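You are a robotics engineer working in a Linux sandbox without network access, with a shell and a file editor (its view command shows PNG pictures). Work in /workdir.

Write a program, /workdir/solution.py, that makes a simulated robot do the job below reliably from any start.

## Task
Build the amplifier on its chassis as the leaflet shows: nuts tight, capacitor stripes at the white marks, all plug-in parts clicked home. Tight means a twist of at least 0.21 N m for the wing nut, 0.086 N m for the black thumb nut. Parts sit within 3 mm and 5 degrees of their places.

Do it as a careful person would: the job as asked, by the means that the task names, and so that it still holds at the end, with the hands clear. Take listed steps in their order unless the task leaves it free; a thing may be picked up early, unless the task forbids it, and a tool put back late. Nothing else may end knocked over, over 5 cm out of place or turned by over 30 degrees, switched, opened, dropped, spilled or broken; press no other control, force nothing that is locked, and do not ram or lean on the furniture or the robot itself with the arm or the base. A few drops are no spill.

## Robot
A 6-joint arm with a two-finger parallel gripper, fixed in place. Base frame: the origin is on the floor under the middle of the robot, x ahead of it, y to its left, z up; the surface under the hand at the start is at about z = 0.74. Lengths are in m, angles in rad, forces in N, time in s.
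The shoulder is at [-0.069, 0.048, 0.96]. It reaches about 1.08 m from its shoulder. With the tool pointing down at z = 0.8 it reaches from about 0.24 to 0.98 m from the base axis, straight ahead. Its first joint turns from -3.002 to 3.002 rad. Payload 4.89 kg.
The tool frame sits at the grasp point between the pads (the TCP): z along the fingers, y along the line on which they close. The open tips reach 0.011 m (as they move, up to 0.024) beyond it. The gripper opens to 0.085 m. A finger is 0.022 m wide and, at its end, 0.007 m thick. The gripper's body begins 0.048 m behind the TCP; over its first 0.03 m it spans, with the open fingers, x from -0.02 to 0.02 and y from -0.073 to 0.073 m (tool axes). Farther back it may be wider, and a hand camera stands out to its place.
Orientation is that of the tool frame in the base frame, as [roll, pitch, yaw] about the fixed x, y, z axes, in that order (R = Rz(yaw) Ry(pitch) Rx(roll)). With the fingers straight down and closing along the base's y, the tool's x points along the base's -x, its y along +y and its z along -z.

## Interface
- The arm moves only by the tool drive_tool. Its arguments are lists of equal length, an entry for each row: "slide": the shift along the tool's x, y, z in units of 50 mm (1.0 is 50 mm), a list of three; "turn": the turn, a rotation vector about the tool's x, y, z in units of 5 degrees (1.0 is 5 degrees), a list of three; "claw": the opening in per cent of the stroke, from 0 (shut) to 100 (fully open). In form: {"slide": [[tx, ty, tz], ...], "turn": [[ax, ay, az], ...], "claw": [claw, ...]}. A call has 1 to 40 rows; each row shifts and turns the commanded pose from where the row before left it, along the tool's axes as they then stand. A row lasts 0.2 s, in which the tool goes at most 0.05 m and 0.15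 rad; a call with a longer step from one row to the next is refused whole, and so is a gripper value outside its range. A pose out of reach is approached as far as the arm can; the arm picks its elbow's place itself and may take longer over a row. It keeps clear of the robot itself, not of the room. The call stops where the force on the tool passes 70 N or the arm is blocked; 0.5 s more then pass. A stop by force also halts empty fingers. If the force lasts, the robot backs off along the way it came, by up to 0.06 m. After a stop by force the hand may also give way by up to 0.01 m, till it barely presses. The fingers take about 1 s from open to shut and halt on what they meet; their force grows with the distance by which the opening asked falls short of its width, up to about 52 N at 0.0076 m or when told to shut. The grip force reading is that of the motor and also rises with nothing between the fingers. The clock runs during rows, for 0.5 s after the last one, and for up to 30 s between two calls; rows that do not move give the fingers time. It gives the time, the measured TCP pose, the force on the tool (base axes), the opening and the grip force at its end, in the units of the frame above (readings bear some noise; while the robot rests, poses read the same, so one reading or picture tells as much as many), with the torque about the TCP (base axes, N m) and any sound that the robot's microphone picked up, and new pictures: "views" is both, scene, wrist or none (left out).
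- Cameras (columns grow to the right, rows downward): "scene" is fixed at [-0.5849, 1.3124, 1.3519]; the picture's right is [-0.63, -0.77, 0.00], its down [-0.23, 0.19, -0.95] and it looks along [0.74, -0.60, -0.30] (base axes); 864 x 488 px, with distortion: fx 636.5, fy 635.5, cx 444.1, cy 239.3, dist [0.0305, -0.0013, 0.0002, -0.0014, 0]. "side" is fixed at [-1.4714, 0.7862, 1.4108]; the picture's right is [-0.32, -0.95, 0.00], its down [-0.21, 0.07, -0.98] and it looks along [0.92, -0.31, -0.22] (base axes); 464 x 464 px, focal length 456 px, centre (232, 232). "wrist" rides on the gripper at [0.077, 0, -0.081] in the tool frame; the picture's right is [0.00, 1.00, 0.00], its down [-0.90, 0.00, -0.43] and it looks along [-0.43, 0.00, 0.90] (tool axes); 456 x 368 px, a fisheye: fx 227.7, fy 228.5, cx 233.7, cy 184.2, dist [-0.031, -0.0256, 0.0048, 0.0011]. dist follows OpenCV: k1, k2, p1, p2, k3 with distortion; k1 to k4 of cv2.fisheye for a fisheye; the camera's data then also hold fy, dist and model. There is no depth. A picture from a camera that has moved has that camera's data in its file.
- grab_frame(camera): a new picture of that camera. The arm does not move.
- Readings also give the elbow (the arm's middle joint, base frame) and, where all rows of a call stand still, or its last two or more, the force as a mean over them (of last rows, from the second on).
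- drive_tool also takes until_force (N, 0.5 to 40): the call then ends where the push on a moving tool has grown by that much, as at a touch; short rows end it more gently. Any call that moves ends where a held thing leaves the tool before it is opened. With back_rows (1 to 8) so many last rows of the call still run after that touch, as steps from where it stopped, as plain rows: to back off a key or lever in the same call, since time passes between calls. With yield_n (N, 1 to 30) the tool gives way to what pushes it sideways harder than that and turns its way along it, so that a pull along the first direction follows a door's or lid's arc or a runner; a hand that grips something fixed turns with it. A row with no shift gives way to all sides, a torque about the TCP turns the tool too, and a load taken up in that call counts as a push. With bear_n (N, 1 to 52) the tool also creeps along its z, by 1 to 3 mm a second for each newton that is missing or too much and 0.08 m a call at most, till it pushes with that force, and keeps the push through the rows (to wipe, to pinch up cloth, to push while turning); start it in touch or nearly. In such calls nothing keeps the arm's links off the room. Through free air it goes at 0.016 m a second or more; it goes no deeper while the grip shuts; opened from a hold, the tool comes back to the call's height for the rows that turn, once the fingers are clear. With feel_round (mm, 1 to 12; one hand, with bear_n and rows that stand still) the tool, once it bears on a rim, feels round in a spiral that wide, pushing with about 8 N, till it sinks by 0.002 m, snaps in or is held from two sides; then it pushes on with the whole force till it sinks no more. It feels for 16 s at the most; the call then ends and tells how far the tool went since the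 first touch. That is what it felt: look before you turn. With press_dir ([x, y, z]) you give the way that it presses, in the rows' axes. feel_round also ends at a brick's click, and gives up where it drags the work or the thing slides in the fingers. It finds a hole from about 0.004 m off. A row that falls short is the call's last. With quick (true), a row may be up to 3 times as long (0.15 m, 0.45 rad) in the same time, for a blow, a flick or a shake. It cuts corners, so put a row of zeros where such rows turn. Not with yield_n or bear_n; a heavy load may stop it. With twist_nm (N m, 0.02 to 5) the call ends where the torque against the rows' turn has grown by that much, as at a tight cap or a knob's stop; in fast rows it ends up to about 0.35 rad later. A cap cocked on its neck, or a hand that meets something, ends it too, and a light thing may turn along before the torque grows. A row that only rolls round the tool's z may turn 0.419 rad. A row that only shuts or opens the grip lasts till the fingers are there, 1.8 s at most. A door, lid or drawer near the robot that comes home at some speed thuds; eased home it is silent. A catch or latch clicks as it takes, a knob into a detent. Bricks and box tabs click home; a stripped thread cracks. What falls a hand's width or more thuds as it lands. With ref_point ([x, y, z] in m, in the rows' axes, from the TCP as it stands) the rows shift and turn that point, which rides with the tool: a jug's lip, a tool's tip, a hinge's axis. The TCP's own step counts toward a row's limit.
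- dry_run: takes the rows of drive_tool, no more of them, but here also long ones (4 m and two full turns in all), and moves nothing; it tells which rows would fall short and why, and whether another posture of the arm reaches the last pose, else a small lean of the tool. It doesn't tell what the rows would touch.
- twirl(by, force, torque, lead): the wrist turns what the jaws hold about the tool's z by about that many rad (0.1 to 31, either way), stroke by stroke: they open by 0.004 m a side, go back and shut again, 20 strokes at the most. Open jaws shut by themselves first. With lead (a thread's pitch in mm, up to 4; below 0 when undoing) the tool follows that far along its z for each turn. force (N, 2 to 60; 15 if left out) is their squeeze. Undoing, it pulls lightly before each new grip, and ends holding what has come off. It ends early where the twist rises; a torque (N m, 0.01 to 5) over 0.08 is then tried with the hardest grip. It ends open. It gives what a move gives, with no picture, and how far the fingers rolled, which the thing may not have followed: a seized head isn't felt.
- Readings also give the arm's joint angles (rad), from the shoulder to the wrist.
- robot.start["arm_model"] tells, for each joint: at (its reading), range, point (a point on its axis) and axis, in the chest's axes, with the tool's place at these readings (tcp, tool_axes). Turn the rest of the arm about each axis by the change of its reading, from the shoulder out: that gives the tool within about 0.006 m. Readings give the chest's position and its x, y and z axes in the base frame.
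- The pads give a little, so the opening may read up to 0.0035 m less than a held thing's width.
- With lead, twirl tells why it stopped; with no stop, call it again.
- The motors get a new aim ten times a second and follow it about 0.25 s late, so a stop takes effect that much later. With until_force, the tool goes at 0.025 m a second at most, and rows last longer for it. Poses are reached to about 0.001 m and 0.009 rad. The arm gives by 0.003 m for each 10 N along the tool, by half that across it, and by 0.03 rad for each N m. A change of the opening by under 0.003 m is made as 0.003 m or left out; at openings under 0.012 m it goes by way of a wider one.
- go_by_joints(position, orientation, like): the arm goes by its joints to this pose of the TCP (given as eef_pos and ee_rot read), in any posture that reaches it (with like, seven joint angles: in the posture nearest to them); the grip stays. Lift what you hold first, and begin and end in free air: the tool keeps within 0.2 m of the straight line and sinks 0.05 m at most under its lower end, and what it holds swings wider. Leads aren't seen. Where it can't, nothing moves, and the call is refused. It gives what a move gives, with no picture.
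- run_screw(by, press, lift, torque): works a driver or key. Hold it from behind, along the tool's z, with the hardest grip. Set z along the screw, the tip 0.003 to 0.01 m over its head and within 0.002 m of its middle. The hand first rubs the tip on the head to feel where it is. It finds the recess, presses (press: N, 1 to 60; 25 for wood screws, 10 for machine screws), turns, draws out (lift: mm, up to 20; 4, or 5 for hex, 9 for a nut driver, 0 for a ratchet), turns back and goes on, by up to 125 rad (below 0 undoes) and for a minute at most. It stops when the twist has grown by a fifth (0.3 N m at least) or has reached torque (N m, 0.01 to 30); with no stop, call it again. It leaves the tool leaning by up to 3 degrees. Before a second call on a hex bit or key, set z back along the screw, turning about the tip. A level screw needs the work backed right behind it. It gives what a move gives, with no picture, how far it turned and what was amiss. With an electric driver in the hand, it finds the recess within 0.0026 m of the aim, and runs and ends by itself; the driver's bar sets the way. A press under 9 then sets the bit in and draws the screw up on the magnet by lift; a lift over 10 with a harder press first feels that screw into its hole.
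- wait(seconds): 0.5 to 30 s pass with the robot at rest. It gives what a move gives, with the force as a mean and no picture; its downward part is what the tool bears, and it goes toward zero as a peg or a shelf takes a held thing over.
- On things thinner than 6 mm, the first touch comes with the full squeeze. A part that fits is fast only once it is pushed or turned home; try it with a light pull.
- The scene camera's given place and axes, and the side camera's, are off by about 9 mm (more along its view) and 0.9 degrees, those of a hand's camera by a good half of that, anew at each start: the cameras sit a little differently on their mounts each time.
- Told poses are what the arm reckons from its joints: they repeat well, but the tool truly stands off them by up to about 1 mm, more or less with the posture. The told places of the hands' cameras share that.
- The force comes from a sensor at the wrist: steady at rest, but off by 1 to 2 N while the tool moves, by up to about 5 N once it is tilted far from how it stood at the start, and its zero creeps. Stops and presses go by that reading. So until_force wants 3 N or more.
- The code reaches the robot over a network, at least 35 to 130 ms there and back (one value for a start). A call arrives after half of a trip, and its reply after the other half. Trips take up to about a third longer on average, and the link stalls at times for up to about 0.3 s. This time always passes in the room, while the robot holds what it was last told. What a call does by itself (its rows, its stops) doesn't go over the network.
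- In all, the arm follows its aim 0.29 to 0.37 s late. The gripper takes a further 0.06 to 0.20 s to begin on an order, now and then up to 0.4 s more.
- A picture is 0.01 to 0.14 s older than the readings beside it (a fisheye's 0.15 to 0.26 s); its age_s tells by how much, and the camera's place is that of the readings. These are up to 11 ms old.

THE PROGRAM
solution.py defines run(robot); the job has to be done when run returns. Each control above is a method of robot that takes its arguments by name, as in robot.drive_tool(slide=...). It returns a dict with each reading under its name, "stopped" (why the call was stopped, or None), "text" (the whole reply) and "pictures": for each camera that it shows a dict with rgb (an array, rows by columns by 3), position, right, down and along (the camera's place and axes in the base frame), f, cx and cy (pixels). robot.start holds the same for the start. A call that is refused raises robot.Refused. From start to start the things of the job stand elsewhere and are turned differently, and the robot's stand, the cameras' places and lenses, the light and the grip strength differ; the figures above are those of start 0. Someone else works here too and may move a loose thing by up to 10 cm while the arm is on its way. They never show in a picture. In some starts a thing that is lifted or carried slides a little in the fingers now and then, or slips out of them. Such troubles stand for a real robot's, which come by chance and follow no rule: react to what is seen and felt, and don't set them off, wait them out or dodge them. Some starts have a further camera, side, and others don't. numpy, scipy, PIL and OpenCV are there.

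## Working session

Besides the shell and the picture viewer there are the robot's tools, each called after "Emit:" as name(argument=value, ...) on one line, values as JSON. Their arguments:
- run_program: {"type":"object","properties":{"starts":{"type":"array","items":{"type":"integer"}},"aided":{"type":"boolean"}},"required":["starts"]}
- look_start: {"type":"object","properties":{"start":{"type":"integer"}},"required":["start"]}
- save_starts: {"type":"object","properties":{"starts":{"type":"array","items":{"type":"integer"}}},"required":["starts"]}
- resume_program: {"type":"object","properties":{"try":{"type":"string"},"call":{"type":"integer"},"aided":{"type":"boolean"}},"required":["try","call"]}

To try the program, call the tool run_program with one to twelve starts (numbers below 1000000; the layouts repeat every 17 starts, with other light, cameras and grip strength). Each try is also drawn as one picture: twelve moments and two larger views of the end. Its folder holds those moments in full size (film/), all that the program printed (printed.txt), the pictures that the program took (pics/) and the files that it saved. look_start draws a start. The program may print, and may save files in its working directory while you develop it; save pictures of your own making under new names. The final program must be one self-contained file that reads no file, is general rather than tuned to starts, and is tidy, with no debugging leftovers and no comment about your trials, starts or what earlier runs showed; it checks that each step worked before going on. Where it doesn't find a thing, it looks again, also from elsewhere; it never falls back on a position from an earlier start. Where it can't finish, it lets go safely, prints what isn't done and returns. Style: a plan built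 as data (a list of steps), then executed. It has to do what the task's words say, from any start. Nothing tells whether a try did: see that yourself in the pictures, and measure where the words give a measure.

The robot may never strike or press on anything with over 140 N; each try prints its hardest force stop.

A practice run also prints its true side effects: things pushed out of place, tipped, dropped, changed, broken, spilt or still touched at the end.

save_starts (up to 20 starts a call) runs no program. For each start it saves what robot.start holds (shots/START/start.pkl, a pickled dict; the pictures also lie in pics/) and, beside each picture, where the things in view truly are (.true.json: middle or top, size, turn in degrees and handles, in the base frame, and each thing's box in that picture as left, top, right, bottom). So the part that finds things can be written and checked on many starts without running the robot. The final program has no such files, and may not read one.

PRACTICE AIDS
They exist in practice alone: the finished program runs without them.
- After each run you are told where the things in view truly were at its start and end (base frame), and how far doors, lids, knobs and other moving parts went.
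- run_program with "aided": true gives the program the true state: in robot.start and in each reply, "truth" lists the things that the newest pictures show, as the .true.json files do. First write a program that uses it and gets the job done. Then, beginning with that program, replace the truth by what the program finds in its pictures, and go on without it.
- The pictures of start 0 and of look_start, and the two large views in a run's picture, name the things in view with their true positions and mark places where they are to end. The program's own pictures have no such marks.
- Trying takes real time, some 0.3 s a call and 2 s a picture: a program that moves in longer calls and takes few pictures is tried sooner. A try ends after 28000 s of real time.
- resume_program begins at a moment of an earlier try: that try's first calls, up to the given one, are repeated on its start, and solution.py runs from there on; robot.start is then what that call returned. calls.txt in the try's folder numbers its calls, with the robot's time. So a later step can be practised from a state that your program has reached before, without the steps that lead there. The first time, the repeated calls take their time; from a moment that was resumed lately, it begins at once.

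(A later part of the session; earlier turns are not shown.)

```bash
cd /workdir && cat src/p30*.py src/p40*.py
```

```text
# ---------------------------------------------------------------- the kit (millimetres)

UPRIGHT, INVERTED = np.eye(4), turn(math.pi * X)
X_UP, X_DOWN = turn(-90 * DEG * Y), turn(90 * DEG * Y)
Y_UP, Y_DOWN = turn(90 * DEG * X), turn(-90 * DEG * X)
SPINS = 24


class Grip:
    """Two opposite faces of a part: the axis through them, their distance and their extent.

    The pads must cover the least share of that extent. A grip with a cost is a makeshift for a
    part that lies far off or close to another.
    """

    def __init__(self, axis, width, corner, opposite, least=0.25, cost=0.0):
        self.axis, self.width, self.least, self.cost = axis, width * MM, least, cost
        steps = [np.linspace(a, b, 1 if a == b else 7) for a, b in zip(corner, opposite)]
        self.patch = np.array(list(itertools.product(*steps))) * MM


@dataclass(eq=False)
class Kind:
    """A part's frame has its origin under its middle and z along the way it is put on.

    colours: the paints to look out for; stances: the ways it can rest; twins: how many turns about
    z leave it the same; two_ended: so does turning it over; cylinder: it can be gripped from all
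    round; rests: how high over the bench it may be laid out; sure: the merit that close views of
    it must reach; squeeze: how far under its width the fingers are told to shut; tilts: the angles
    about x (degrees) from which it rights itself; tumbles: more ways it can rest after a fall;
    cradled: what it rests on is as wide as itself, so the fingers have to stay over that.
    """
    name: str
    colours: str
    solids: list
    grips: list = ()
    stances: tuple = (UPRIGHT,)
    twins: int = 1
    two_ended: bool = False
    cylinder: bool = False
    rests: tuple = (0.0,)
    sure: float = 0.5
    squeeze: float = 0.01
    tilts: tuple = (0,)
    tumbles: tuple = ()
    cradled: bool = False

    def __post_init__(self):
        self.corners = np.vstack([solid.corners for solid in self.solids])
        self.middle = (self.corners.min(0) + self.corners.max(0)) / 2
        self.radius = lengths(self.corners - self.middle).max()
        self.skin = np.vstack([solid.edges(np.ones(3), 0.014)[0] for solid in self.solids])

    def middle_at(self, pose):
        return carry(pose, self.middle)

    def lowest(self, pose):
        return carry(pose, self.corners)[:, 2].min()

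    def highest(self, pose):
        return carry(pose, self.corners)[:, 2].max()

    def resting(self, orientation, place, level):
        """The pose with this orientation whose middle is over a place and that rests on a level."""
        pose = shift(*-self.middle_at(orientation)) @ orientation
        return shift(place[0], place[1], level - self.lowest(pose)) @ pose

    def turned_over(self, pose):
        return pose @ turned_about(UPRIGHT, self.middle * Z, math.pi * X)

    def same_as(self, pose):
        """All poses in which the part fills the same place."""
        ends = [pose] + [self.turned_over(pose)] * self.two_ended
        return [end @ turn(k * math.tau / self.twins * Z) for end in ends for k in range(self.twins)]


DARK, PALE = 'black navy', 'steel grey white fins paper chassis'
STUDS = [(x, y) for x in (-96, 96) for y in (-61, 61)]
BOARD_X, BOLT_X = 47, -118
WING_OUTLINE = np.array([(1.2, 5), (8.7, 5), (15.8, 11), (15.6, 16), (6, 16)])
STRIPE = [(5.8, -2.65), (11.7, -4.7), (12.5, 0), (11.7, 4.7), (5.8, 2.65)]
STRIPE_TOP = 40.2
POTS = (-20, 5, 30)

CHASSIS = Kind('chassis', 'chassis', [
    Solid('chassis', (323, 163), (4, 8.2), sharp=False),
    Solid('chassis', (323.8, 3), (4, 38.7), (0, 80.7)),
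    Solid('chassis', (323.8, 3), (4, 17.2), (0, -80.7)),
    *[Solid('chassis', (3, 158.4), (4, 17.2), (x, 0)) for x in (-160.4, 160.4)],
    *[Solid('brass', 9.3, (8, 20), (BOARD_X + x, y)) for x, y in STUDS],
    *[Solid('steel', 3.5, (20, 27.5), (BOARD_X + x, y)) for x, y in STUDS],
    Solid('steel', 3.2, (8, 53), (BOLT_X, 0)),
    *[Solid(paint, 9.4, (82.2, 93.8), (27.9, 50 + 24 * k), axis=1)
      for k, paint in enumerate(('red', 'black', 'red', 'black'))]])
PAD = Kind('rubber pad', DARK, [Solid('black', 56, (0, 4), bore=6.3)], [Grip(Y, 56, (0, 0, 0), (0, 0, 4))],
           twins=SPINS, two_ended=True, cylinder=True, rests=(0.02, 0.0), sure=0.7, squeeze=0.006)
RING = Kind('ring transformer', 'orange red', [
    Solid('orange', 57.5, (0.6, 29.3), bore=10, sharp=False), Solid('black', 23.4, (0, 29.9), bore=7.6)],
    [Grip(Y, 57.5, (0, 0, 8), (0, 0, 22))], twins=SPINS, two_ended=True, cylinder=True)
DISC = Kind('clamp disc', PALE, [Solid('steel', 48, (0, 4), bore=6.2)], [Grip(Y, 48, (0, 0, 0), (0, 0, 4))],
            twins=SPINS, two_ended=True, cylinder=True, rests=(0.02, 0.0), squeeze=0.006)
WING_NUT = Kind('wing nut', PALE, [
    Solid('steel', 12, (0, 9), bore=4), Solid('steel', WING_OUTLINE, (-1.75, 1.75), axis=1),
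    Solid('steel', WING_OUTLINE[::-1] * (1, -1), (-1.75, 1.75), axis=1)],
    [Grip(X, 32, (0, -4, 11.5), (0, 4, 15.5), least=0.7),
     Grip(X, 32, (0, -1.5, 11.5), (0, 1.5, 15.5), least=0.5, cost=2),
     Grip(Z, 16, (-8, -1.5, 8), (8, 1.5, 8), least=0.8, cost=2),
     Grip(Y, 3.5, (-8, 0, 11), (8, 0, 16), least=0.6, cost=2)],
    (*[Y_UP @ turn(roll * DEG * Z) for roll in (0, -16, 16)], UPRIGHT),
    twins=2, sure=0.36, tilts=(0, -15, 15), tumbles=(turn(124 * DEG * X), INVERTED))
BOARD = Kind('main board', 'green', [
    Solid('green', (210, 140), (0, 2)),
    *[Solid('black', 32, (2, 10), (-15, y), bore=26) for y in (-40, 40)],
    *[Solid('white', (5, 10), (2, 10), (3, y)) for y in (-40, 40)],
    Solid('fins', (20, 12), (2, 26), (-15, 0)),
    Solid('black', (36, 20), (2, 8), (-66, 28), bore=(30, 14)),
    Solid('black', (38, 38), (2, 5), (-66, -30)),
    *[Solid('steel', size, (5, top), (-66 + end * x, fuse + y)) for end in (-1, 1) for fuse in (-41, -19)
      for size, top, x, y in (((6, 2.9), 12.3, 13, -5.2), ((6, 2.9), 12.3, 13, 5.2),
                              ((6, 6.5), 9, 13, 0), ((2.2, 7.2), 11.9, 17.8, 0))],
    *[Solid('white', (10, 48), (2, 10), (x, 30), bore=(3, 41)) for x in (30, 68)],
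    *[Solid('white', (15, 29), (2, 7), (x, -34), bore=(9, 23)) for x in (22, 74)]],
    [Grip(Y, 12, (-25, 0, 10), (-5, 0, 26)), Grip(X, 20, (-15, -6, 10), (-15, 6, 26))])
THUMB_NUT = Kind('thumb nut', DARK, [
    Solid('black', 8.8, (0, 8.4), bore=4.3), Solid('black', 15.2, (8.4, 18.6)),
    Solid('black', 13.2, (18.6, 20), bore=4.3)],
    [Grip(Y, 15.6, (0, 0, 8.5), (0, 0, 20)), Grip(Z, 20, (-3, -3, 10), (3, 3, 10), cost=2)],
    (X_UP, UPRIGHT, INVERTED), twins=SPINS, cylinder=True, sure=0.77)
FUSE = Kind('fuse', PALE, [
    Solid('white', 5.8, (6.7, 25.3)), Solid('steel', 6.2, (0, 6.7)), Solid('steel', 6.2, (25.3, 32))],
    [Grip(Z, 32, (-2, -2, 16), (2, 2, 16)), Grip(Y, 6, (-2, 0, 14), (2, 0, 18), cost=2)], (X_UP,),
    twins=SPINS, two_ended=True, cylinder=True, rests=(0.01, 0.0), squeeze=0.005, cradled=True)
RELAY = Kind('relay', 'blue', [Solid('black', (28.8, 12.8), (0, 3.5)), Solid('blue', (28.3, 12), (3.5, 26.3))],
             [Grip(X, 29, (0, -6, 8), (0, 6, 27)), Grip(Y, 13, (-10, 0, 8), (10, 0, 27)),
              Grip(Z, 26.6, (-8, -5, 13.3), (8, 5, 13.3), cost=2)],
             (Y_UP, UPRIGHT, X_UP, INVERTED), twins=2)
COVER = Kind('fuse cover', 'yellow gold', [Solid('yellow', (44.8, 44.8), (0, 18.4))],
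             [Grip(Y, 45, (-10, 0, 4), (10, 0, 19))], twins=4, tumbles=(X_UP, INVERTED))
CAPACITOR = Kind('capacitor', f'{DARK} {PALE}', [
    Solid('navy', 23.9, (0, 39)), Solid('navy', 25, (4, 4.01), sharp=False),
    Solid('white', STRIPE, (1.5, STRIPE_TOP))],
    [Grip(Y, 24.4, (0, 0, 10), (0, 0, 40)), Grip(Z, 40, (-6, -6, 20), (6, 6, 20), cost=2)],
    (X_UP, UPRIGHT, INVERTED), cylinder=True)
CARD = Kind('amplifier card', f'red gold {PALE}', [
    Solid('gold', (2, 40.3), (0.1, 8.6)), Solid('red', (2, 50.1), (8.6, 43.6)),
    Solid('fins', (3, 38.2), (15.6, 43.5), (2.5, 0)), Solid('black', (2.6, 16), (20, 36), (-2.3, 0)),
    *[Solid('fins', (6.6, 1.4), (15.6, 43.5), (7.3, 4.6 * k), sharp=abs(k) == 4) for k in range(-4, 5)]],
    [Grip(Y, 38, (4, 0, 20), (10.5, 0, 40)), Grip(Y, 50, (-1, 0, 20), (1, 0, 40), cost=2),
     Grip(Z, 43.6, (-1, -8, 21.8), (1, 8, 21.8), cost=2)], (X_UP, X_DOWN))
CONTROL = Kind('control board', 'blue', [
    Solid('blue', (80, 30), (9, 11)), Solid('yellow', (7, 22), (11, 21), (-35, 0)),
    *[Solid('black', (8, 22), (0, 9), (x, 0)) for x in (-26, 26)],
    *[Solid('steel', (13, 13), (11, 18.4), (x, 0)) for x in POTS],
    *[Solid('steel', 6, (18.4, 31), (x, 0)) for x in POTS]],
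    [Grip(Y, 13, (-1, 0, 12.5), (11, 0, 18.4)), Grip(X, 6, (5, 0, 20), (5, 0, 31), cost=2),
     Grip(X, 80, (0, -12, 10), (0, 12, 10), cost=2)],
    tilts=(0, -30, 30), tumbles=tuple(turn(roll * DEG * X) for roll in (-124, -68, 68, 124)))
GREY_KNOB, ORANGE_KNOB = (
    Kind(f'{paint} knob', colours,
         [Solid(paint, 15.6, (0, 10.4), bore=6.4), Solid(paint, 14.4, (10.4, 14.9))],
         [Grip(Y, 16, (0, 0, 2), (0, 0, 12)), Grip(Z, 15, (-4, -4, 7.5), (4, 4, 7.5), cost=2)],
         twins=SPINS, cylinder=True, tilts=(0, 15, 30), tumbles=(X_UP, INVERTED))
    for paint, colours in (('grey', f'navy {PALE}'), ('orange', 'orange red')))

CARD_RACK = Kind('card rack', 'wood', [
    Solid('wood', (90, 64), (0, 8)),
    *[Solid('wood', (9.6, 48.5), (8, 16), (x, 0), bore=(3, 42)) for x in (-27.5, 17.5)],
    *[Solid('wood', (6, 24), (8, 24), (x, 0)) for x in (-19.7, 25.3)]])
STAND = Kind('stand of pad and disc', 'wood', [
    Solid('wood', (138, 60), (0, 8)), *[Solid('wood', 28, (8, 20), (x, 0)) for x in (-42.5, 42.5)]])
LEAFLET = Kind('leaflet', 'paper', [Solid('paper', [(0, 0), (190, 0), (146, 265)], (-212, 212), axis=0)])
# ---------------------------------------------------------------- the arm

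STRAIGHT_DOWN = np.diag([-1.0, 1.0, -1.0, 1.0])
AIM_STEP = np.array([0.6 * MM] * 3 + [0.006] * 3)


def pointing_down(point, yaw, lean=0.0):
    """The tool at a point, its camera behind it as seen along yaw, its tips leaning forward."""
    return shift(*point) @ turn(yaw * Z) @ STRAIGHT_DOWN @ turn(-lean * Y)


class Kinematics:
    """The six joints, elbow up, with the lengths of the robot's own arm model."""

    def __init__(self, start):
        model = start['arm_model']
        points, axes = np.array(model['point']), np.array(model['axis'])
        side = axes[1]
        flat = points - np.outer(points @ side, side)
        self.base = points[0] + start['chest position']
        self.upper, self.fore = length(flat[3] - flat[1]), length(flat[4] - flat[3])
        self.elbow_aside, self.aside = (points[[3, 5]] - points[0]) @ side
        self.wrist = (points[6] - points[5]) @ -axes[5]
        self.hand = (np.array(model['tcp']) - points[5]) @ axes[6]
        self.limits = np.array([r for r in model['range'] if r[0] < r[1]])

    def joints(self, pose, spare=0.03):
        """The joint angles for a pose of the tool, or None where it is out of reach."""
        along = pose[:3, 2]
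        centre = place_of(pose) - self.hand * along - self.base
        if length(centre[:2]) < self.aside + 0.1:
            return None
        first = heading(centre) - math.asin(self.aside / length(centre[:2]))
        out = np.array([math.cos(first), math.sin(first), 0])
        side = np.cross(Z, out)
        axis = unit(np.cross(along, side))
        root = centre - self.wrist * axis
        far, high = root @ out, root[2]
        cosine = (far ** 2 + high ** 2 - self.upper ** 2 - self.fore ** 2) / (2 * self.upper * self.fore)
        if abs(cosine) > (0.985 if spare > 0 else 0.9995):
            return None
        third = math.acos(cosine)
        second = math.atan2(far, high) - math.atan2(self.fore * math.sin(third),
                                                    self.upper + self.fore * cosine)
        angles = np.array([first, second, third, second + third + math.atan2(axis[2], axis @ out),
                           math.acos(np.clip(along @ side, -1, 1)),
                           math.atan2(along @ np.cross(pose[:3, 0], axis), -axis @ pose[:3, 0])])
        inside = (angles > self.limits[:, 0] + spare) & (angles < self.limits[:, 1] - spare)
        return angles if inside.all() else None

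    def chain(self, angles):
        """The elbow, the forearm's end, both wrist joints, and the tool's pose."""
        first, second, third, fourth, fifth, sixth = angles
        out = np.array([math.cos(first), math.sin(first), 0])
        side = np.cross(Z, out)
        elbow = (self.base + self.elbow_aside * side
                 + self.upper * (math.sin(second) * out + math.cos(second) * Z))
        end = elbow + self.fore * (math.sin(second + third) * out + math.cos(second + third) * Z)
        root = end + (self.aside - self.elbow_aside) * side
        pitch = fourth - second - third
        axis = math.cos(pitch) * out + math.sin(pitch) * Z
        centre = root + self.wrist * axis
        along = math.cos(fifth) * side + math.sin(fifth) * np.cross(side, axis)
        across = -math.cos(sixth) * axis - math.sin(sixth) * np.cross(along, axis)
        pose = shift(*(centre + self.hand * along))
        pose[:3, :3] = np.array([across, np.cross(along, across), along]).T
        return np.array([elbow, end, root, centre]), pose

    def raised(self, angles, height):
        """The posture after lifting the tool from the shoulder, if the height is above zero."""
        swing = max(0, height) / length((self.chain(angles)[0][2] - self.base)[:2])
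        return angles - swing * np.array([0, 1, 0, 1, 0, 0])

    @staticmethod
    def between(first, last, per_row=1):
        """Postures on the way from one to another, so many for each row that it takes."""
        rows = 1 + int(np.abs((last - first) / [0.045, 0.045, 0.08, 0.12, 0.12, 0.12]).max())
        return np.linspace(first, last, rows * per_row + 1)[1:]


class Arm:
    """Drives the tool through poses in the base frame and keeps the newest readings."""

    def __init__(self, robot):
        self.robot = robot
        self.kinematics = Kinematics(robot.start)
        self.lens = Lens()
        self.heard, self.lost = '', False
        self.note(robot.start)
        self.aim = self.pose
        self.claw = min(100.0, 100 * self.gap / STROKE)

    def note(self, reply):
        self.reply = reply
        self.pose = shift(*reply['eef_pos'])
        self.pose[:3, :3] = Rotation.from_euler('xyz', reply['ee_rot']).as_matrix()
        self.gap = reply['finger_gap']
        self.force = np.array(reply.get('mean force', reply['ft_force']))
        self.twist = float(np.array(reply['torque']) @ -self.pose[:3, 2])
        self.heard += reply.get('heard') or ''
        self.stopped = reply['stopped']
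        self.lost = self.lost or 'left the tool' in (self.stopped or '')

    def call(self, control, **arguments):
        try:
            self.note(control(**arguments))
        except self.robot.Refused as refusal:
            raise Setback(f'the robot refused a move: {refusal}') from refusal

    def follow(self, poses, pace=0.045, rest=0, loaded=False, **options):
        """Goes through the poses by at most pace per row, then rests for some rows.

        Returns whether it got through. The rows count from the commanded pose, which the tool
        follows only to a step; unless it is loaded, the readings correct what is known of it.
        """
        rows, last = [], self.aim
        for pose in poses:
            move = as_six(inverse(last) @ pose)
            count = 1 + int(max(length(move[:3]) / pace, length(move[3:]) / (3.1 * pace)))
            stations = [last @ nudge(move * k / count) for k in range(count + 1)]
            rows += [as_six(inverse(a) @ b) for a, b in zip(stations, stations[1:])]
            last = pose
        rows = np.array(rows + [np.zeros(6)] * rest)
        for first in range(0, len(rows), 40):
            some = rows[first:first + 40]
            self.call(self.robot.drive_tool, slide=(some[:, :3] / 0.05).tolist(),
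                      turn=(some[:, 3:] / (5 * DEG)).tolist(), claw=[self.claw] * len(some),
                      views='none', **options)
            if self.stopped:
                self.aim = self.pose
                return False
        self.aim = self.pose if 'bear_n' in options or 'yield_n' in options else last
        if rest and not loaded:
            self.aim = self.pose @ nudge(np.clip(as_six(inverse(self.pose) @ self.aim),
                                                 -AIM_STEP, AIM_STEP))
        return True

    def go_exactly(self, pose):
        """A short way through the air by the joints, which the rows' steps do not blur."""
        angles = Rotation.from_matrix(pose[:3, :3]).as_euler('xyz')
        self.call(self.robot.go_by_joints, position=place_of(pose).tolist(), orientation=angles.tolist(),
                  like=list(self.reply['joint angles']))
        self.aim = self.pose if self.stopped else pose

    def grip(self, gap):
        self.claw, self.lost = float(np.clip(100 * gap / STROKE, 0, 100)), False
        self.follow([], rest=1, loaded=True)

    def steady_twist(self):
        twists = []
        for _ in range(5):
            self.follow([], rest=1, loaded=True)
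            twists.append(self.twist)
        return float(np.mean(twists))

    def look(self):
        view = View(self.robot.grab_frame(camera='wrist')['pictures']['wrist'], self.lens, self.gap)
        self.lens.note(self.pose, view.told)
        return view
```

```bash
cd /workdir && cat src/p50*.py
```

```text
# ---------------------------------------------------------------- telling paints apart

def likelihoods(view, colours):
    """The log-likelihood of every paint (last axis) for a view's colours, over an unknown one's."""
    result = np.empty(colours.shape[:-1] + (len(COLOURS),), np.float32)
    burnt_out = (colours * view.tint > 247) @ [1, 2, 4]
    for pattern in np.unique(burnt_out):
        where = burnt_out == pattern
        some, doubt = colours[where], np.diag([4.5 + 14 * (pattern >> k & 1) for k in range(3)]) ** 2
        for k, colour in enumerate(0.9 * COLOURS):
            cover = 0.27 ** 2 * np.outer(colour, colour) + GLOSS[k] ** 2 + doubt
            misfit = (((some - colour) @ np.linalg.inv(cover)) * (some - colour)).sum(-1)
            result[where, k] = 13 - 4.5 * np.log1p(misfit / 6) - 0.5 * np.linalg.slogdet(cover)[1]
    return result


def likeliest_paints(view):
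    """For every pixel its paint's number; -1 for an unknown one, HAND where nothing shows."""
    if view.paints is None:
        odds = likelihoods(view, view.image())
        view.paints = np.where(odds.max(-1) > -0.5, odds.argmax(-1), -1)
        view.paints[view.paints == HAND] = BLACK
        bench = cv2.morphologyEx(np.uint8(view.paints == BENCH), cv2.MORPH_OPEN, np.ones((3, 3)))
        _, labels, stats, _ = cv2.connectedComponentsWithStats(bench, connectivity=4)
        view.paints[(view.paints == BENCH) & ((stats[labels, cv2.CC_STAT_AREA] < 1500) | (bench == 0))] = -1
        pixels = np.mgrid[:odds.shape[1], :odds.shape[0]].T
        fingers = trace([(finger_solids(view.gap), view.tool)], view.eye,
                        view.rays(pixels[::2, ::2].reshape(-1, 2)))[1] == HAND
        fingers = cv2.resize(np.uint8(fingers.reshape(pixels[::2, ::2].shape[:2])), odds.shape[1::-1])
        view.paints[~view.shows(pixels) | (cv2.dilate(fingers, np.ones((19, 19))) > 0)] = HAND
    return view.paints


def paints_at(view, points):
    paints = likeliest_paints(view)
    pixels = np.clip(np.rint(view.pixels(points)).astype(int), 0, np.array(paints.shape[::-1]) - 1)
    return paints[pixels[..., 1], pixels[..., 0]]


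def paint_numbers(names):
    return [PAINT_NAMES.index(name) for name in names.split()]


# ---------------------------------------------------------------- recognising parts

CELL = 0.002


class Window:
    """The pixels of a view around a point, in which a thing of some radius is sought."""

    def __init__(self, view, point, radius, reach, around=()):
        self.view = view
        per_metre = view.focal[0] / length(point - view.eye)
        self.step = max(0.8, radius * per_metre / (18 if radius < 0.1 else 36))
        self.reach = int(reach * per_metre / self.step + 1)
        half = int(1.1 * radius * per_metre / self.step + 4) + self.reach
        pixels = view.pixels(point) + self.step * np.mgrid[-half:half + 1, -half:half + 1].T
        inner = (slice(self.reach, -self.reach),) * 2
        ways = view.rays(pixels)
        self.ways = ways[inner]
        hand = (finger_solids(view.gap), view.tool)
        behind = trace([hand, *around], view.eye, ways.reshape(-1, 3))[1].reshape(ways.shape[:2])
        shown = view.shows(pixels, 2) & (cv2.dilate(np.uint8(behind == HAND), np.ones((3, 3))) == 0)
        odds = likelihoods(view, view.sample(pixels, 1 if self.step < 2 else 2))
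        self.paints = 1 / (1 + np.exp(np.maximum(odds.max(-1, keepdims=True), 0) - odds - 2))
        self.ground = np.maximum(np.take_along_axis(self.paints, behind[..., None], -1)[..., 0],
                                 self.paints[..., [BENCH, WOOD]].max(-1))
        self.paints[~shown], self.ground[~shown] = 0.4, 0.7
        self.bare = np.float32(behind == BENCH)

    def match(self, kind, pose):
        """How alike the kind looks here, from 0 to 1, and the pose slid to where it does most."""
        depth, paint, _, _ = trace([(kind.solids, pose)], self.view.eye, self.ways.reshape(-1, 3))
        paint = np.where(np.isfinite(depth), paint, -1).reshape(self.ways.shape[:2])
        body = np.uint8(paint >= 0)
        if not body.any() or body.all():
            return 0.0, pose

        def mean(picture, mask):
            return cv2.matchTemplate(np.ascontiguousarray(picture), np.float32(mask / mask.sum()),
                                     cv2.TM_CCORR)

        masks = {k: paint == k for k in np.unique(paint) if k >= 0}
        weights = {k: mask.sum() ** 0.6 for k, mask in masks.items()}
        inside = sum(weights[k] * mean(self.paints[..., k], mask) for k, mask in masks.items())
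        own = self.paints[..., list(masks)].max(-1)
        outside = mean(np.maximum(self.ground * (1 - 0.6 * own * self.bare), 0.6 * (1 - own)),
                       cv2.dilate(body, np.ones((7, 7))) > body)
        scores = inside / sum(weights.values()) * outside
        cell = np.array(np.unravel_index(scores.argmax(), scores.shape))
        middle = kind.middle_at(pose)
        there = self.view.pixels(middle) + (cell[::-1] - self.reach) * self.step
        return float(scores.max()), shift(*self.view.on_level(there, middle[2]) - middle) @ pose


def orientations(kind, stances, step=15):
    """A kind's orientations on a level, as far as they look different."""
    for stance in stances:
        upright, level = abs(stance[2, 2]) > 0.99, abs(stance[2, 2]) < 0.01
        for yaw in np.arange(0, 360 / (kind.twins if upright else 1 + (level and kind.two_ended)), step):
            yield turn(yaw * DEG * Z) @ stance


def tumbled(kind):
    """Stances all round, for a part that may lean on something. The main board is too broad to tip over."""
    tilts = (10, 20) if kind is BOARD else range(0, 91 if kind.two_ended else 181, 30)
    for tilt in tilts:
        count = 1 if tilt in (0, 180) else 12 if 60 <= tilt <= 120 else 8
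        for spin in np.arange(0, 360 / kind.twins, 360 / count):
            yield turn(tilt * DEG * Y) @ turn(spin * DEG * Z)


def recognise(views, kind, point, level, reach, around=(), stances=None):
    """The score and pose of a kind that rests on a level, about where the first view sees a point.

    The first view proposes poses, and all views judge them.
    """
    view = views[0]
    window = Window(view, point, kind.radius, reach, around)
    found = []
    for orientation in orientations(kind, stances or kind.stances):
        height = kind.middle_at(kind.resting(orientation, point, level))[2]
        place = view.on_level(view.pixels(point), height)
        found.append(window.match(kind, kind.resting(orientation, place, level)))
    found.sort(key=lambda match: -match[0])
    others = [Window(other, kind.middle_at(found[0][1]), 1.2 * kind.radius, 2 * MM, around)
              for other in views[1:]]
    return max(((np.mean([score] + [other.match(kind, pose)[0] for other in others]), pose)
                for score, pose in found[:12]), key=lambda match: match[0])


def borne_out(views, kind, pose, leeway, around):
    """The pose near a guess that fits best, and its merit where false looks are likely."""
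    pose, fit = fit_pose(views, kind.solids, pose, leeway, around, WIDE_TO_FINE, strict=True)
    windows = [Window(view, kind.middle_at(pose), kind.radius, MM, around) for view in views]
    return fit + np.mean([window.match(kind, pose)[0] for window in windows]), pose


def by_stripe(views, pose):
    """A capacitor's pose, spun and perhaps turned over to where views show its stripe on its top."""
    angles = np.arange(120) * 3 * DEG
    ways = np.c_[np.cos(angles), np.sin(angles), 0 * angles]
    ring = (np.multiply.outer((7.5, 8.5, 9.5), ways) + STRIPE_TOP * Z) * MM
    options = []
    for end in (pose, CAPACITOR.turned_over(pose)):
        points = carry(end, ring)
        lights = [view.sample(view.pixels(points)).mean((0, 2)) for view in views
                  if unit(view.eye - points[0, 0]) @ end[:3, 2] > 0.25]
        if not lights:
            options.append((0.0, end))
            continue
        light = np.mean([light - np.median(light) for light in lights], 0)
        sectors = (ways @ ways.T > math.cos(20 * DEG)) @ light / 13
        white = (ways @ ways[sectors.argmax()] > 0.7) * np.clip(2 * light / (sectors.max() + 1) - 0.5, 0, 1)
        options.append((sectors.max() - 25, end @ turn(heading(white @ ways) * Z)))
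    return max(options, key=lambda option: option[0])[1]


def best_views(views, point, count):
    """The nearest views that show a point well."""
    ring = point + 0.012 * np.array([X, -X, Y, -Y])
    good = [view for view in views if (paints_at(view, ring) != HAND).all()]
    return sorted(good, key=lambda view: length(view.eye - point))[:count]


def patches(view, kind, level):
    """The middles of a view's patches that have a kind's colours and could be of its size."""
    mask = np.isin(likeliest_paints(view), paint_numbers(kind.colours))
    _, _, stats, centres = cv2.connectedComponentsWithStats(np.uint8(mask))
    for (*_, wide, high, area), centre in zip(stats[1:], centres[1:]):
        point = view.on_level(centre, level + kind.middle[2])
        far = length(point - view.eye)
        across = 2 * kind.radius * view.focal[0] / far
        if (view.eye[2] - level > 0.6 * far and area > max(6, 0.04 * across ** 2)
                and max(wide, high) < 1.4 * across + 4):
            yield point


def changes(view, kind, level, newer=()):
    """The points where something other than wood has turned up since the earlier view.

    newer are models of things that are known to have come since.
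    """
    cells = cells_under(view, level + kind.middle[2])
    old, new = (either.sample(either.pixels(cells), 1.5) for either in (view.earlier, view))
    paints = paints_at(view, cells)
    shown = (paints != HAND) & (paints_at(view.earlier, cells) != HAND)
    new *= np.median(old[shown] / (new[shown] + 1), 0)
    slack = 5 + 0.06 * old + 0.15 * cv2.morphologyEx(old, cv2.MORPH_GRADIENT, np.ones((3, 3)))
    changed = shown & (np.abs(new - old) > slack).any(-1) & ~np.isin(paints, (BENCH, WOOD))
    changed[changed] = np.isinf(trace(newer, view.eye, unit(cells[changed] - view.eye))[0])
    return cells[peaks(changed, kind)]


def cells_under(view, height):
    return level_cells(shift(*view.eye[:2], height), (-0.25, -0.25), (0.25, 0.25), CELL)


def peaks(marked, kind):
    """The cells round which marked ones gather to about a kind's size."""
    share = cv2.GaussianBlur(np.float32(marked), (0, 0), 0.4 * kind.radius / CELL)
    return (share > 0.12) & (share == cv2.dilate(share, np.ones((int(kind.radius / CELL),) * 2)))


def sightings(views, kind, level, wanted, around=(), hints=patches, stances=None):
    """Scores and poses, best first, of what looks like a kind at the points that are wanted."""
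    tried, found = [], []
    for point, view in sorted(((point, view) for view in views for point in hints(view, kind, level)
                               if wanted(point)), key=lambda pair: length(pair[0] - pair[1].eye)):
        if all(length((point - other)[:2]) > 0.7 * kind.radius + 0.004 for other in tried):
            tried.append(point)
            judges = [view] + [other for other in best_views(views, point, 3) if other is not view]
            found.append(recognise(judges[:3], kind, point, level, 0.5 * kind.radius, around, stances))
    return sorted(found, key=lambda match: -match[0])


# ---------------------------------------------------------------- big things, seen from above

def level_cells(frame, low, high, pitch):
    xs, ys = (np.arange(a, b, pitch) for a, b in zip(low, high))
    return carry(frame, np.stack([*np.meshgrid(xs, ys), np.zeros((len(ys), len(xs)))], -1))


def best_oblong(filled, bare, pitch, half, yaws, open_back=False):
    """The score, cell and yaw of the oblong that is best filled and has a bare rim round it."""
    reach = int((length(half) + 0.03) / pitch)
    offsets = np.mgrid[-reach:reach + 1, -reach:reach + 1].T * pitch
    found = []
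    for yaw in yaws:
        local = offsets @ turn(yaw * Z)[:2, :2]
        beyond = (np.abs(local) - half).max(-1)
        rim = (beyond > 0.003) & (beyond < 0.025) & (local[..., 1] < (half[1] if open_back else 1))
        inside, rim = np.float32((beyond < 0) / (beyond < 0).sum()), np.float32(rim / rim.sum())
        score = (cv2.filter2D(np.float32(filled), -1, inside - rim)
                 * np.minimum(1, 2 * cv2.filter2D(np.float32(bare), -1, rim)))
        found.append((score.max(), np.unravel_index(score.argmax(), score.shape), yaw))
    return max(found)


def chassis_guess(view):
    """Where a view shows a blue-grey oblong of the chassis's size with wood round it, or None."""
    cells = level_cells(shift(*view.eye[:2], BENCH_HEIGHT + 0.012), (-0.65, -0.65), (0.65, 0.65), 0.005)
    paints = paints_at(view, cells)
    score, cell, yaw = best_oblong(np.isin(paints, paint_numbers('chassis grey steel navy blue fins')),
                                   paints == BENCH, 0.005, (0.162, 0.082), np.arange(60) * 3 * DEG)
    return shift(*cells[cell][:2], BENCH_HEIGHT) @ turn(yaw * Z) if score > 0.45 else None


def fit_chassis(view, guess):
    stages = ((4, 5), (3, 4), (2, 3))
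    return max((fit_pose([view], CHASSIS.solids, guess @ turn(yaw * Z), (0.03, 0.03) + ON_LEVEL[2:],
                         (), stages) for yaw in (0, math.pi)), key=lambda fit: fit[1])


class Relief:
    """How high unknown things may stand on the bench: all space that no view shows to be empty."""

    LOW, HIGH, PITCH = np.array([-0.85, -0.5]), np.array([0.9, 0.65]), 0.005

    def __init__(self, views, frame):
        self.frame = frame
        self.cells = level_cells(frame, self.LOW, self.HIGH, self.PITCH)
        paints = np.array([paints_at(view, self.cells) for view in views])
        seen, bare = (paints != HAND).sum(0), (paints == BENCH).sum(0)
        self.bare = bare > 0.2 * seen
        wide = cv2.morphologyEx(np.uint8(self.bare), cv2.MORPH_OPEN, np.ones((9, 9)))
        self.bench = cv2.fillConvexPoly(0 * wide, cv2.convexHull(cv2.findNonZero(wide)), 1) > 0
        covered = np.uint8(self.bench & ~self.bare & (seen > 1))
        standing = cv2.morphologyEx(covered, cv2.MORPH_OPEN, np.ones((3, 3))) > 0
        self.heights = np.zeros(standing.shape, np.float32)
        for height in np.arange(0.01, 0.31, 0.01):
            self.heights[standing] = height
            paints = np.array([paints_at(view, self.cells[standing] + height * Z) for view in views])
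            standing[standing] = (paints == BENCH).sum(0) < np.clip((paints != HAND).sum(0) / 3, 1, 2)

    def leaflet(self):
        """The pose of the leaflet that stands behind the frame's origin, or None."""
        behind = np.abs(carry(inverse(self.frame), self.cells)[..., 0]) < 0.45
        score, cell, yaw = best_oblong((self.heights > 0) & behind, self.bare, self.PITCH,
                                       (0.212, 0.07), np.arange(-40, 41, 1.5) * DEG, open_back=True)
        pose = self.frame @ turn(yaw * Z)
        pose[:3, 3] = self.cells[cell]
        return pose @ shift(0, -0.07, 0) if score > 0.65 else None

    def leave_out(self, kind, pose, margin):
        """Forgets what stands where a thing with its own model does, down to what it rests on."""
        corners = np.int32(np.rint(self.index(carry(pose, kind.corners))))
        mask = cv2.fillConvexPoly(np.zeros(self.heights.shape, np.uint8), cv2.convexHull(corners), 1)
        near = cv2.dilate(mask, np.ones((2 * int(margin / self.PITCH) + 1,) * 2)) > 0
        self.heights[near] = np.minimum(self.heights[near], max(0, kind.lowest(pose) - self.frame[2, 3] - 0.003))

    def index(self, points):
        return (carry(inverse(self.frame), points)[..., :2] - self.LOW) / self.PITCH

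    def at(self, picture, points):
        cells = np.clip(np.rint(self.index(points)).astype(int), 0, np.array(picture.shape[::-1]) - 1)
        return picture[cells[..., 1], cells[..., 0]]
```

```bash
cd /workdir && cat src/p60*.py src/p70*.py
```

```text
# ---------------------------------------------------------------- what is known to stand where

@dataclass(eq=False)
class Thing:
    """likeness: how well the search bore it out; merit: how well close views did, if there were any;
    handled: it has been in the hand, so its kind is certain; fell: it has fallen, so it may lie anyhow."""
    kind: Kind
    pose: np.ndarray
    fitted: bool = False
    likeness: float = 1.0
    merit: float = None
    handled: bool = False
    fell: bool = False

    @property
    def doubted(self):
        return self.merit is not None and self.merit < self.kind.sure

    @property
    def middle(self):
        return self.kind.middle_at(self.pose)

    def outline(self):
        return cv2.convexHull(np.float32(carry(self.pose, self.kind.corners)[:, :2]))

    def covers(self, point, margin):
        return cv2.pointPolygonTest(self.outline(), (float(point[0]), float(point[1])), True) > -margin


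class World:
    """The things with a model, and the relief of all else."""

    FAR = 0.03

    def __init__(self):
        self.things = []
        self.level = BENCH_HEIGHT
        self.relief = self.roofs = None

    def take_relief(self, relief):
        self.relief, self.level = relief, relief.frame[2, 3]
        self.roofs = [cv2.dilate(relief.heights, cv2.getStructuringElement(cv2.MORPH_ELLIPSE, (n, n)))
                      for n in (3, 11, 21)]

    def add(self, thing):
        """Enters a thing, which then stands for what the relief had in its place."""
        self.things.append(thing)
        self.relief.leave_out(thing.kind, thing.pose, 0.012)
        self.take_relief(self.relief)

    def fitted(self, kind):
        return next(thing for thing in self.things if thing.fitted and thing.kind is kind)

    def move_assembly(self, member, pose):
        """Moves the chassis and all that is fitted to it so that one of them comes to a pose."""
        change = pose @ inverse(member.pose)
        for thing in self.things:
            if thing.fitted:
                thing.pose = change @ thing.pose

    def decks(self):
        """The broad things on which a part may land, each with the height of its main face."""
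        return [(thing, carry(thing.pose, thing.kind.solids[0].corners)[:, 2].max()) for thing in self.things
                if thing.kind.radius > 0.025 and thing.kind is not LEAFLET and not thing.doubted]

    def scene(self, point, without=(), within=0.08):
        """The models that may show near a point."""
        return [(thing.kind.solids, thing.pose) for thing in self.things if thing not in without
                and length(thing.middle - point) < thing.kind.radius + within]

    def headroom(self, points, radii):
        """The room that is left between each of some balls and the bench with its relief."""
        roof = 0 if self.relief is None else np.choose(
            np.digitize(radii, (0.008, 0.032)), [self.relief.at(r, points) for r in self.roofs])
        return points[..., 2] - radii - self.level - roof

    def room(self, points, radii, without=(), only=None):
        """The room, up to FAR, that is left round each of some balls."""
        flat, radii = points.reshape(-1, 3), np.broadcast_to(radii, points.shape[:-1]).ravel()
        room = np.full(len(flat), self.FAR)
        if only is None:
            room = np.minimum(room, self.headroom(flat, radii))
        centre = flat.mean(0)
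        extent = (lengths(flat - centre) + radii).max() + self.FAR
        for thing in only or self.things:
            if thing in without or length(thing.middle - centre) > thing.kind.radius + extent:
                continue
            near = np.flatnonzero(lengths(flat - thing.middle) < thing.kind.radius + radii + self.FAR)
            local = carry(inverse(thing.pose), flat[near])
            for solid in thing.kind.solids:
                close = lengths(local - solid.middle) < solid.radius + radii[near] + room[near]
                if close.any():
                    some = near[close]
                    room[some] = np.minimum(room[some], solid.distance(local[close]) - radii[some])
        return room.reshape(points.shape[:-1])

    def free_distance(self, without):
        """For each cell of the relief, how far the nearest thing or edge of the bench is."""
        free = np.uint8(self.relief.bench & (self.relief.heights == 0))
        for thing in self.things:
            if thing not in without:
                corners = self.relief.index(carry(thing.pose, thing.kind.corners))
                cv2.fillConvexPoly(free, cv2.convexHull(np.int32(np.rint(corners))), 0)
        return cv2.distanceTransform(free, cv2.DIST_L2, 5) * self.relief.PITCH


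# ---------------------------------------------------------------- planning grips and ways

HOVER = 0.045
LEAN_LIMIT = 62 * DEG


@dataclass
class Move:
    """A way to take a thing to a goal. hold is the tool's pose in the thing's frame."""
    cost: float
    hold: np.ndarray
    width: float
    opening: float
    source: np.ndarray
    goal: np.ndarray


def lean_of(tool):
    return math.acos(np.clip(-tool[2, 2], -1, 1))


def righted(kind, pose, stance, share=1.0):
    """A pose turned to a stance the shortest way, or by a share of that way."""
    up = max((same[:3, :3] @ stance[2, :3] for same in kind.same_as(pose)), key=lambda vector: vector[2])
    turned = turn(unit(np.cross(up, Z)) * share * math.acos(np.clip(up[2], -1, 1))) @ pose
    return kind.resting(turned, kind.middle_at(pose), kind.lowest(pose))


def grip_frames(kind, pose):
    """Each grip of a kind with each way to turn the finger tips, which stand at the grip's middle."""
    rolls = kind.cylinder and abs(pose[2, 2]) < 0.9
    for grip in kind.grips:
        level = heading(pose[2, :2]) + 90 * DEG * grip.axis[0] if rolls else 0
        spins = range(SPINS // kind.twins if kind.cylinder else 1)
        other, steps = X if grip.axis[2] else Z, range(1 if grip.axis[2] and kind.cylinder else 24)
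        for spin, sign, step in itertools.product(spins, (1, -1), steps):
            frame = np.eye(4)
            frame[:3, :3] = np.array([np.cross(other, sign * grip.axis), sign * grip.axis, -other]).T
            spun = turn((level + spin * math.tau / SPINS) * Z)
            frame = spun @ shift(*grip.patch.mean(0)) @ frame @ turn(step * 15 * DEG * Y)
            yield grip, frame, carry(inverse(frame) @ spun, grip.patch)


def seatings(patch, least):
    """Where the tips may stand from a grip's middle, and how well the pads cover its faces there."""
    deepest = min(patch[:, 2].max() / MM + 5, 34 + patch[:, 2].min() / MM)
    places = np.array([(x, 0, z) for x in (0, -2, 2, -4, 4, -6, 6, -8, 8)
                       for z in np.arange(deepest, patch[:, 2].min() / MM + 2.5, -1.0)]) * MM
    away = patch - places[:, None]
    cover = np.clip(np.minimum(0.011 - np.abs(away[..., 0]), -away[..., 2]) / 0.002, 0, 1).mean(1)
    worth = 1 - 0.75 * (1 - cover) / (1 - least) - 25 * np.abs(places[:, 0])
    return places[cover > least], worth[cover > least]


class Planner:
    def __init__(self, world, kinematics):
        self.world, self.kinematics = world, kinematics

    def body_balls(self, angles, extra=()):
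        """Balls round the wrist, the forearm and the hand's body, and more in the tool's frame."""
        (elbow, end, root, centre), tool = self.kinematics.chain(angles)
        balls = np.vstack([HAND_BALLS, *extra])
        return np.vstack([np.c_[carry(tool, balls[:, :3]), balls[:, 3]], [*centre, 0.068], [*root, 0.068],
                          *[[*(end + (elbow - end) * k / 4), 0.066] for k in range(3)]])

    def body_room(self, postures, extra=(), without=()):
        balls = np.array([self.body_balls(angles, extra) for angles in postures])
        return self.world.room(balls[..., :3], balls[..., 3], without).min(1)

    def view_posture(self, tool):
        """The joint angles for looking from a pose with open fingers; None where there is no room."""
        angles = self.kinematics.joints(tool, 0.1)
        if angles is None or angles[2] < 0.3 or abs(math.sin(angles[4])) < 0.35:
            return None
        return angles if self.body_room([angles], [finger_balls(STROKE)])[0] > 0.009 else None

    def posture_cost(self, tool, without=()):
        """How awkward it is for the arm to come down to this pose; None where it cannot."""
        angles = self.kinematics.joints(tool, 0.12)
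        if angles is None or self.kinematics.joints(shift(0, 0, HOVER + 0.02) @ tool) is None:
            return None
        room = self.body_room([angles], without=without)[0]
        if room < 0 or abs(math.sin(angles[4])) < 0.35:
            return None
        return (0.3 * max(0, 1 - room / 0.015) + 0.3 * max(0, 0.6 - angles[2])
                + 0.01 * angles[5] ** 2 + 0.15 * lean_of(tool) ** 2)

    def seating_costs(self, thing, pose, tips, width, opening, places):
        """The cost of each place of the tips about a pose of the tips; inf where they do not fit."""
        tool = tips @ shift(0, 0, -tip_depth(width))
        skin = np.vstack([finger_points(opening), finger_points(width + 0.0025)])
        lowest = (carry(tool, skin[:, :3])[:, 2] - skin[:, 3]).min() + places @ tool[2, :3]
        floor = thing.kind.lowest(pose) + MM if thing.kind.cradled else self.world.level
        fit, costs = np.flatnonzero(lowest > floor), np.full(len(places), np.inf)
        cost = self.posture_cost(tool, [thing]) if len(fit) else None
        if cost is not None:
            points = carry(tool, skin[None, :, :3] + places[fit, None])
            ground = self.world.headroom(points, skin[:, 3]).min(1)
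            room = self.world.room(points, skin[:, 3], [thing], only=self.world.things).min(1)
            own = self.world.room(points, skin[:, 3], only=[Thing(thing.kind, pose)]).min(1)
            cost += np.array([0.1, 0.5]) @ np.maximum(0, 1 - np.array([ground, room]) / 0.002)
            costs[fit] = np.where(np.min([ground, room, own], 0) > 0, cost, np.inf)
        return costs

    def moves(self, thing, goals, leans=(0, LEAN_LIMIT)):
        """Ways to take a thing to any of some poses, with a lean in a range there, best first."""
        kind, found, known = thing.kind, [], {}

        def suitable(poses, limits, spread):
            """The poses in which the frame leans within limits and its fingers stand about level."""
            ups = poses[:, 2, :3] @ frame[:3, :3]
            slopes, angles = np.abs(ups[:, 1]), np.arccos(np.clip(-ups[:, 2], -1, 1))
            good = (slopes < 0.4) & (limits[0] <= angles) & (angles <= limits[1])
            return poses[good & (slopes <= slopes[good].min(initial=1) + spread)]

        def costs_at(pose):
            tips = pose @ frame
            key = (grip, places.tobytes(), *np.round(tips[:3].ravel(), 4))
            if key not in known:
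                known[key] = self.seating_costs(thing, pose, tips, grip.width, opening, places)
            return known[key] + 3 * abs(tips[2, 1])

        sources = np.array(kind.same_as(thing.pose))
        goals = np.array([same for goal in goals for same in kind.same_as(goal)]).reshape(-1, 4, 4)
        for grip, frame, patch in grip_frames(kind, thing.pose):
            starts, ends = suitable(sources, (0, LEAN_LIMIT), 1), suitable(goals, leans, 0.1)
            if not len(starts) or not len(ends):
                continue
            places, worth = seatings(patch, grip.least)
            opening = min(STROKE, grip.width + 0.007)
            start_costs = np.array([costs_at(start) for start in starts])
            for goal in ends if np.isfinite(start_costs).any() else ():
                total = grip.cost + costs_at(goal) + start_costs.min(0) - worth
                best = total.argmin()
                if np.isfinite(total[best]):
                    hold = frame @ shift(*places[best] - tip_depth(grip.width) * Z)
                    found.append(Move(total[best], hold, grip.width, opening,
                                      starts[start_costs[:, best].argmin()], goal))
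        return sorted(found, key=lambda move: move.cost)

    def spots(self, thing, towards, count=4):
        """Roomy places on the bench, well within reach, to put a thing down on its way."""
        relief, free = self.world.relief, self.world.free_distance([thing])
        cells = relief.cells[..., :2]
        out = lengths(cells - self.kinematics.base[:2])
        way = lengths(cells - thing.middle[:2]) + lengths(cells - towards[:2])
        worth = np.minimum(free, thing.kind.radius + 0.06) - 0.06 * way - np.maximum(0, np.abs(out - 0.6) - 0.14)
        for _ in range(count):
            spot = cells.reshape(-1, 2)[worth.argmax()]
            worth[lengths(cells - spot) < 0.09] = -1
            yield spot, free

    def resting_places(self, thing, stance, spot, free):
        """Poses of a thing in a stance on a spot that leave room round it."""
        kind = thing.kind
        low, high = kind.corners.min(0), kind.corners.max(0)
        box = np.stack(np.meshgrid(*np.linspace(low, high, 9).T), -1).reshape(-1, 3)
        poses = [kind.resting(orientation, spot, self.world.level)
                 for tilt in (kind.tilts if stance is UPRIGHT else [0])
                 for orientation in orientations(kind, [stance @ turn(tilt * DEG * X)], 30)]
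        return [pose for pose in poses if self.world.relief.at(free, carry(pose, box)).min() > 0.012]

    def route(self, thing, goal, leans, stops):
        """The first move of a way to a goal on which a thing is put down so many times; or None.

        At its last stop it stands upright, if it is of a kind that can.
        """
        if not stops:
            return next(iter(self.moves(thing, [goal], leans)), None)
        upright = [stance for stance in thing.kind.stances if stance is UPRIGHT]
        others = [stance for stance in thing.kind.stances + thing.kind.tumbles if stance is not UPRIGHT]
        source = thing.pose
        for stance in (upright or others) if stops == 1 else others:
            for spot, free in self.spots(thing, place_of(goal), 4 // stops):
                tried = []
                for move in self.moves(thing, self.resting_places(thing, stance, spot, free)):
                    settled = righted(thing.kind, move.goal, stance)
                    if len(tried) < 12 // stops ** 2 and all(length(settled[:3, 2] - a) > 0.01 for a in tried):
                        tried.append(settled[:3, 2])
                        thing.pose = settled
                        onward = self.route(thing, goal, leans, stops - 1)
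                        thing.pose = source
                        if onward:
                            return move
        return None

    def way_out(self, thing):
        """A move that turns a thing as far as may be to how it is laid out, to settle; or None."""
        spot, free = next(self.spots(thing, thing.middle))
        for share, height in itertools.product((1, 5 / 6, 2 / 3, 1 / 2, 1 / 3, 0), (0, 0.005)):
            stance = righted(thing.kind, thing.pose, thing.kind.stances[0], share)
            goals = [shift(0, 0, height) @ pose for pose in self.resting_places(thing, stance, spot, free)]
            for move in self.moves(thing, goals):
                return move
        return None

    def rolls_over(self, tips, gap, thing):
        """The tool straight down with its tips at a point, rolls from there, and the room at each."""
        tool = pointing_down(tips + tip_depth(gap) * Z, heading(tips - self.kinematics.base))
        tool = tool @ turn(-self.kinematics.joints(tool, -1)[5] * Z)
        rolls, skin = np.arange(-160, 161, 2.5) * DEG, finger_points(gap)
        poses = [tool @ turn(roll * Z) for roll in rolls]
        room = self.world.room(np.array([carry(pose, skin[:, :3]) for pose in poses]), skin[:, 3], [thing])
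        return tool, rolls, np.where([self.posture_cost(pose, [thing]) is None for pose in poses], -1, room.min(1))

    def lifts(self, pose, angles, height):
        """Postures over a pose: swung up from the shoulder, straight up, and up towards the robot."""
        inward = np.r_[unit(self.kinematics.base[:2] - pose[:2, 3]), 0]
        places = [max(0, height) * (Z + slant * inward) for slant in (0, 0.6)]
        postures = [self.kinematics.joints(shift(*place) @ pose, -0.02) for place in places]
        return [self.kinematics.raised(angles, height)] + [other for other in postures if other is not None]

    def way(self, start, goal, extra, without=()):
        """Legs of tool poses from one pose in the air to another, as low as is free; or None."""
        def free(first, last):
            return self.body_room(self.kinematics.between(first, last, 4), extra, without).min() >= least

        ends = [self.kinematics.joints(pose, -0.02) for pose in (start, goal)]
        if ends[0] is None or ends[1] is None:
            return None
        least = min(0.008, *self.body_room(ends, extra, without) - 0.001)
        lower, higher = sorted((start[2, 3], goal[2, 3]))
        for level in [lower, *(higher + np.arange(0, 0.4, 0.025))]:
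            lifted = [next((up for up in self.lifts(pose, end, level - pose[2, 3]) if free(end, up)), None)
                      for pose, end in zip((start, goal), ends)]
            if lifted[0] is not None and lifted[1] is not None and free(*lifted):
                corners = [ends[0], *lifted, ends[1]]
                return [[self.kinematics.chain(q)[1] for q in self.kinematics.between(a, b)]
                        for a, b in zip(corners, corners[1:]) if length(a - b) > 1e-6]
        return None
# ---------------------------------------------------------------- going about

def above(pose, height):
    return shift(0, 0, height) @ pose


class Pilot:
    """Takes the hand, and what it holds, through the air. hold is the tool's pose in that thing's frame."""

    def __init__(self, robot):
        self.arm = Arm(robot)
        self.world = World()
        self.planner = Planner(self.world, self.arm.kinematics)
        self.held = self.hold = None

    def go(self, poses, **options):
        if not self.arm.follow(poses, **options):
            raise Setback(f'the arm stopped: {self.arm.stopped}')

    def go_warily(self, pose, force=8):
        """A straight way that ends at a touch. One stop alone may come from the sensor's noise."""
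        for _ in range(2):
            if self.arm.follow([pose], pace=0.005, rest=2, until_force=force):
                return True
        return False

    def balls(self, gap):
        """Balls round the fingers, as they are and at a gap, and round their load (tool frame)."""
        balls = [finger_balls(self.arm.gap), finger_balls(gap)]
        if self.held:
            points = carry(inverse(self.hold), self.held.kind.skin)
            balls.append(np.c_[points, np.full(len(points), 0.004)])
        return balls

    def clear_of(self, tool, balls):
        """The lowest pose straight over one of the tool in which the balls have room."""
        for _ in range(20):
            angles = self.arm.kinematics.joints(tool, -0.02)
            if (angles is None or self.arm.kinematics.joints(above(tool, 0.005)) is None
                    or self.planner.body_room([angles], balls)[0] > 0.008):
                break
            tool = above(tool, 0.005)
        return tool

    def travel(self, goal, gap=None):
        """Goes to a pose in the air. On the way, empty fingers go to the gap if one is given."""
        balls = self.balls(self.arm.gap if gap is None else gap)
        first, last = self.clear_of(self.arm.aim, balls), self.clear_of(goal, balls)
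        legs = self.planner.way(first, last, balls)
        if legs is None:
            raise Setback('there is no free way')
        if first is not self.arm.aim:
            self.go([first], pace=0.02, rest=1)
        if gap is not None:
            self.arm.claw = 100 * gap / STROKE
        self.go([pose for leg in legs for pose in leg + leg[-1:]], rest=2)
        if last is not goal and not self.go_warily(goal):
            raise Setback('the hand met something on its way down')

    def can_reach(self, tool):
        balls = self.balls(STROKE)
        return self.planner.way(self.clear_of(self.arm.aim, balls), tool, balls) is not None

    def look_from(self, tool):
        self.travel(tool, STROKE)
        return self.arm.look()
```

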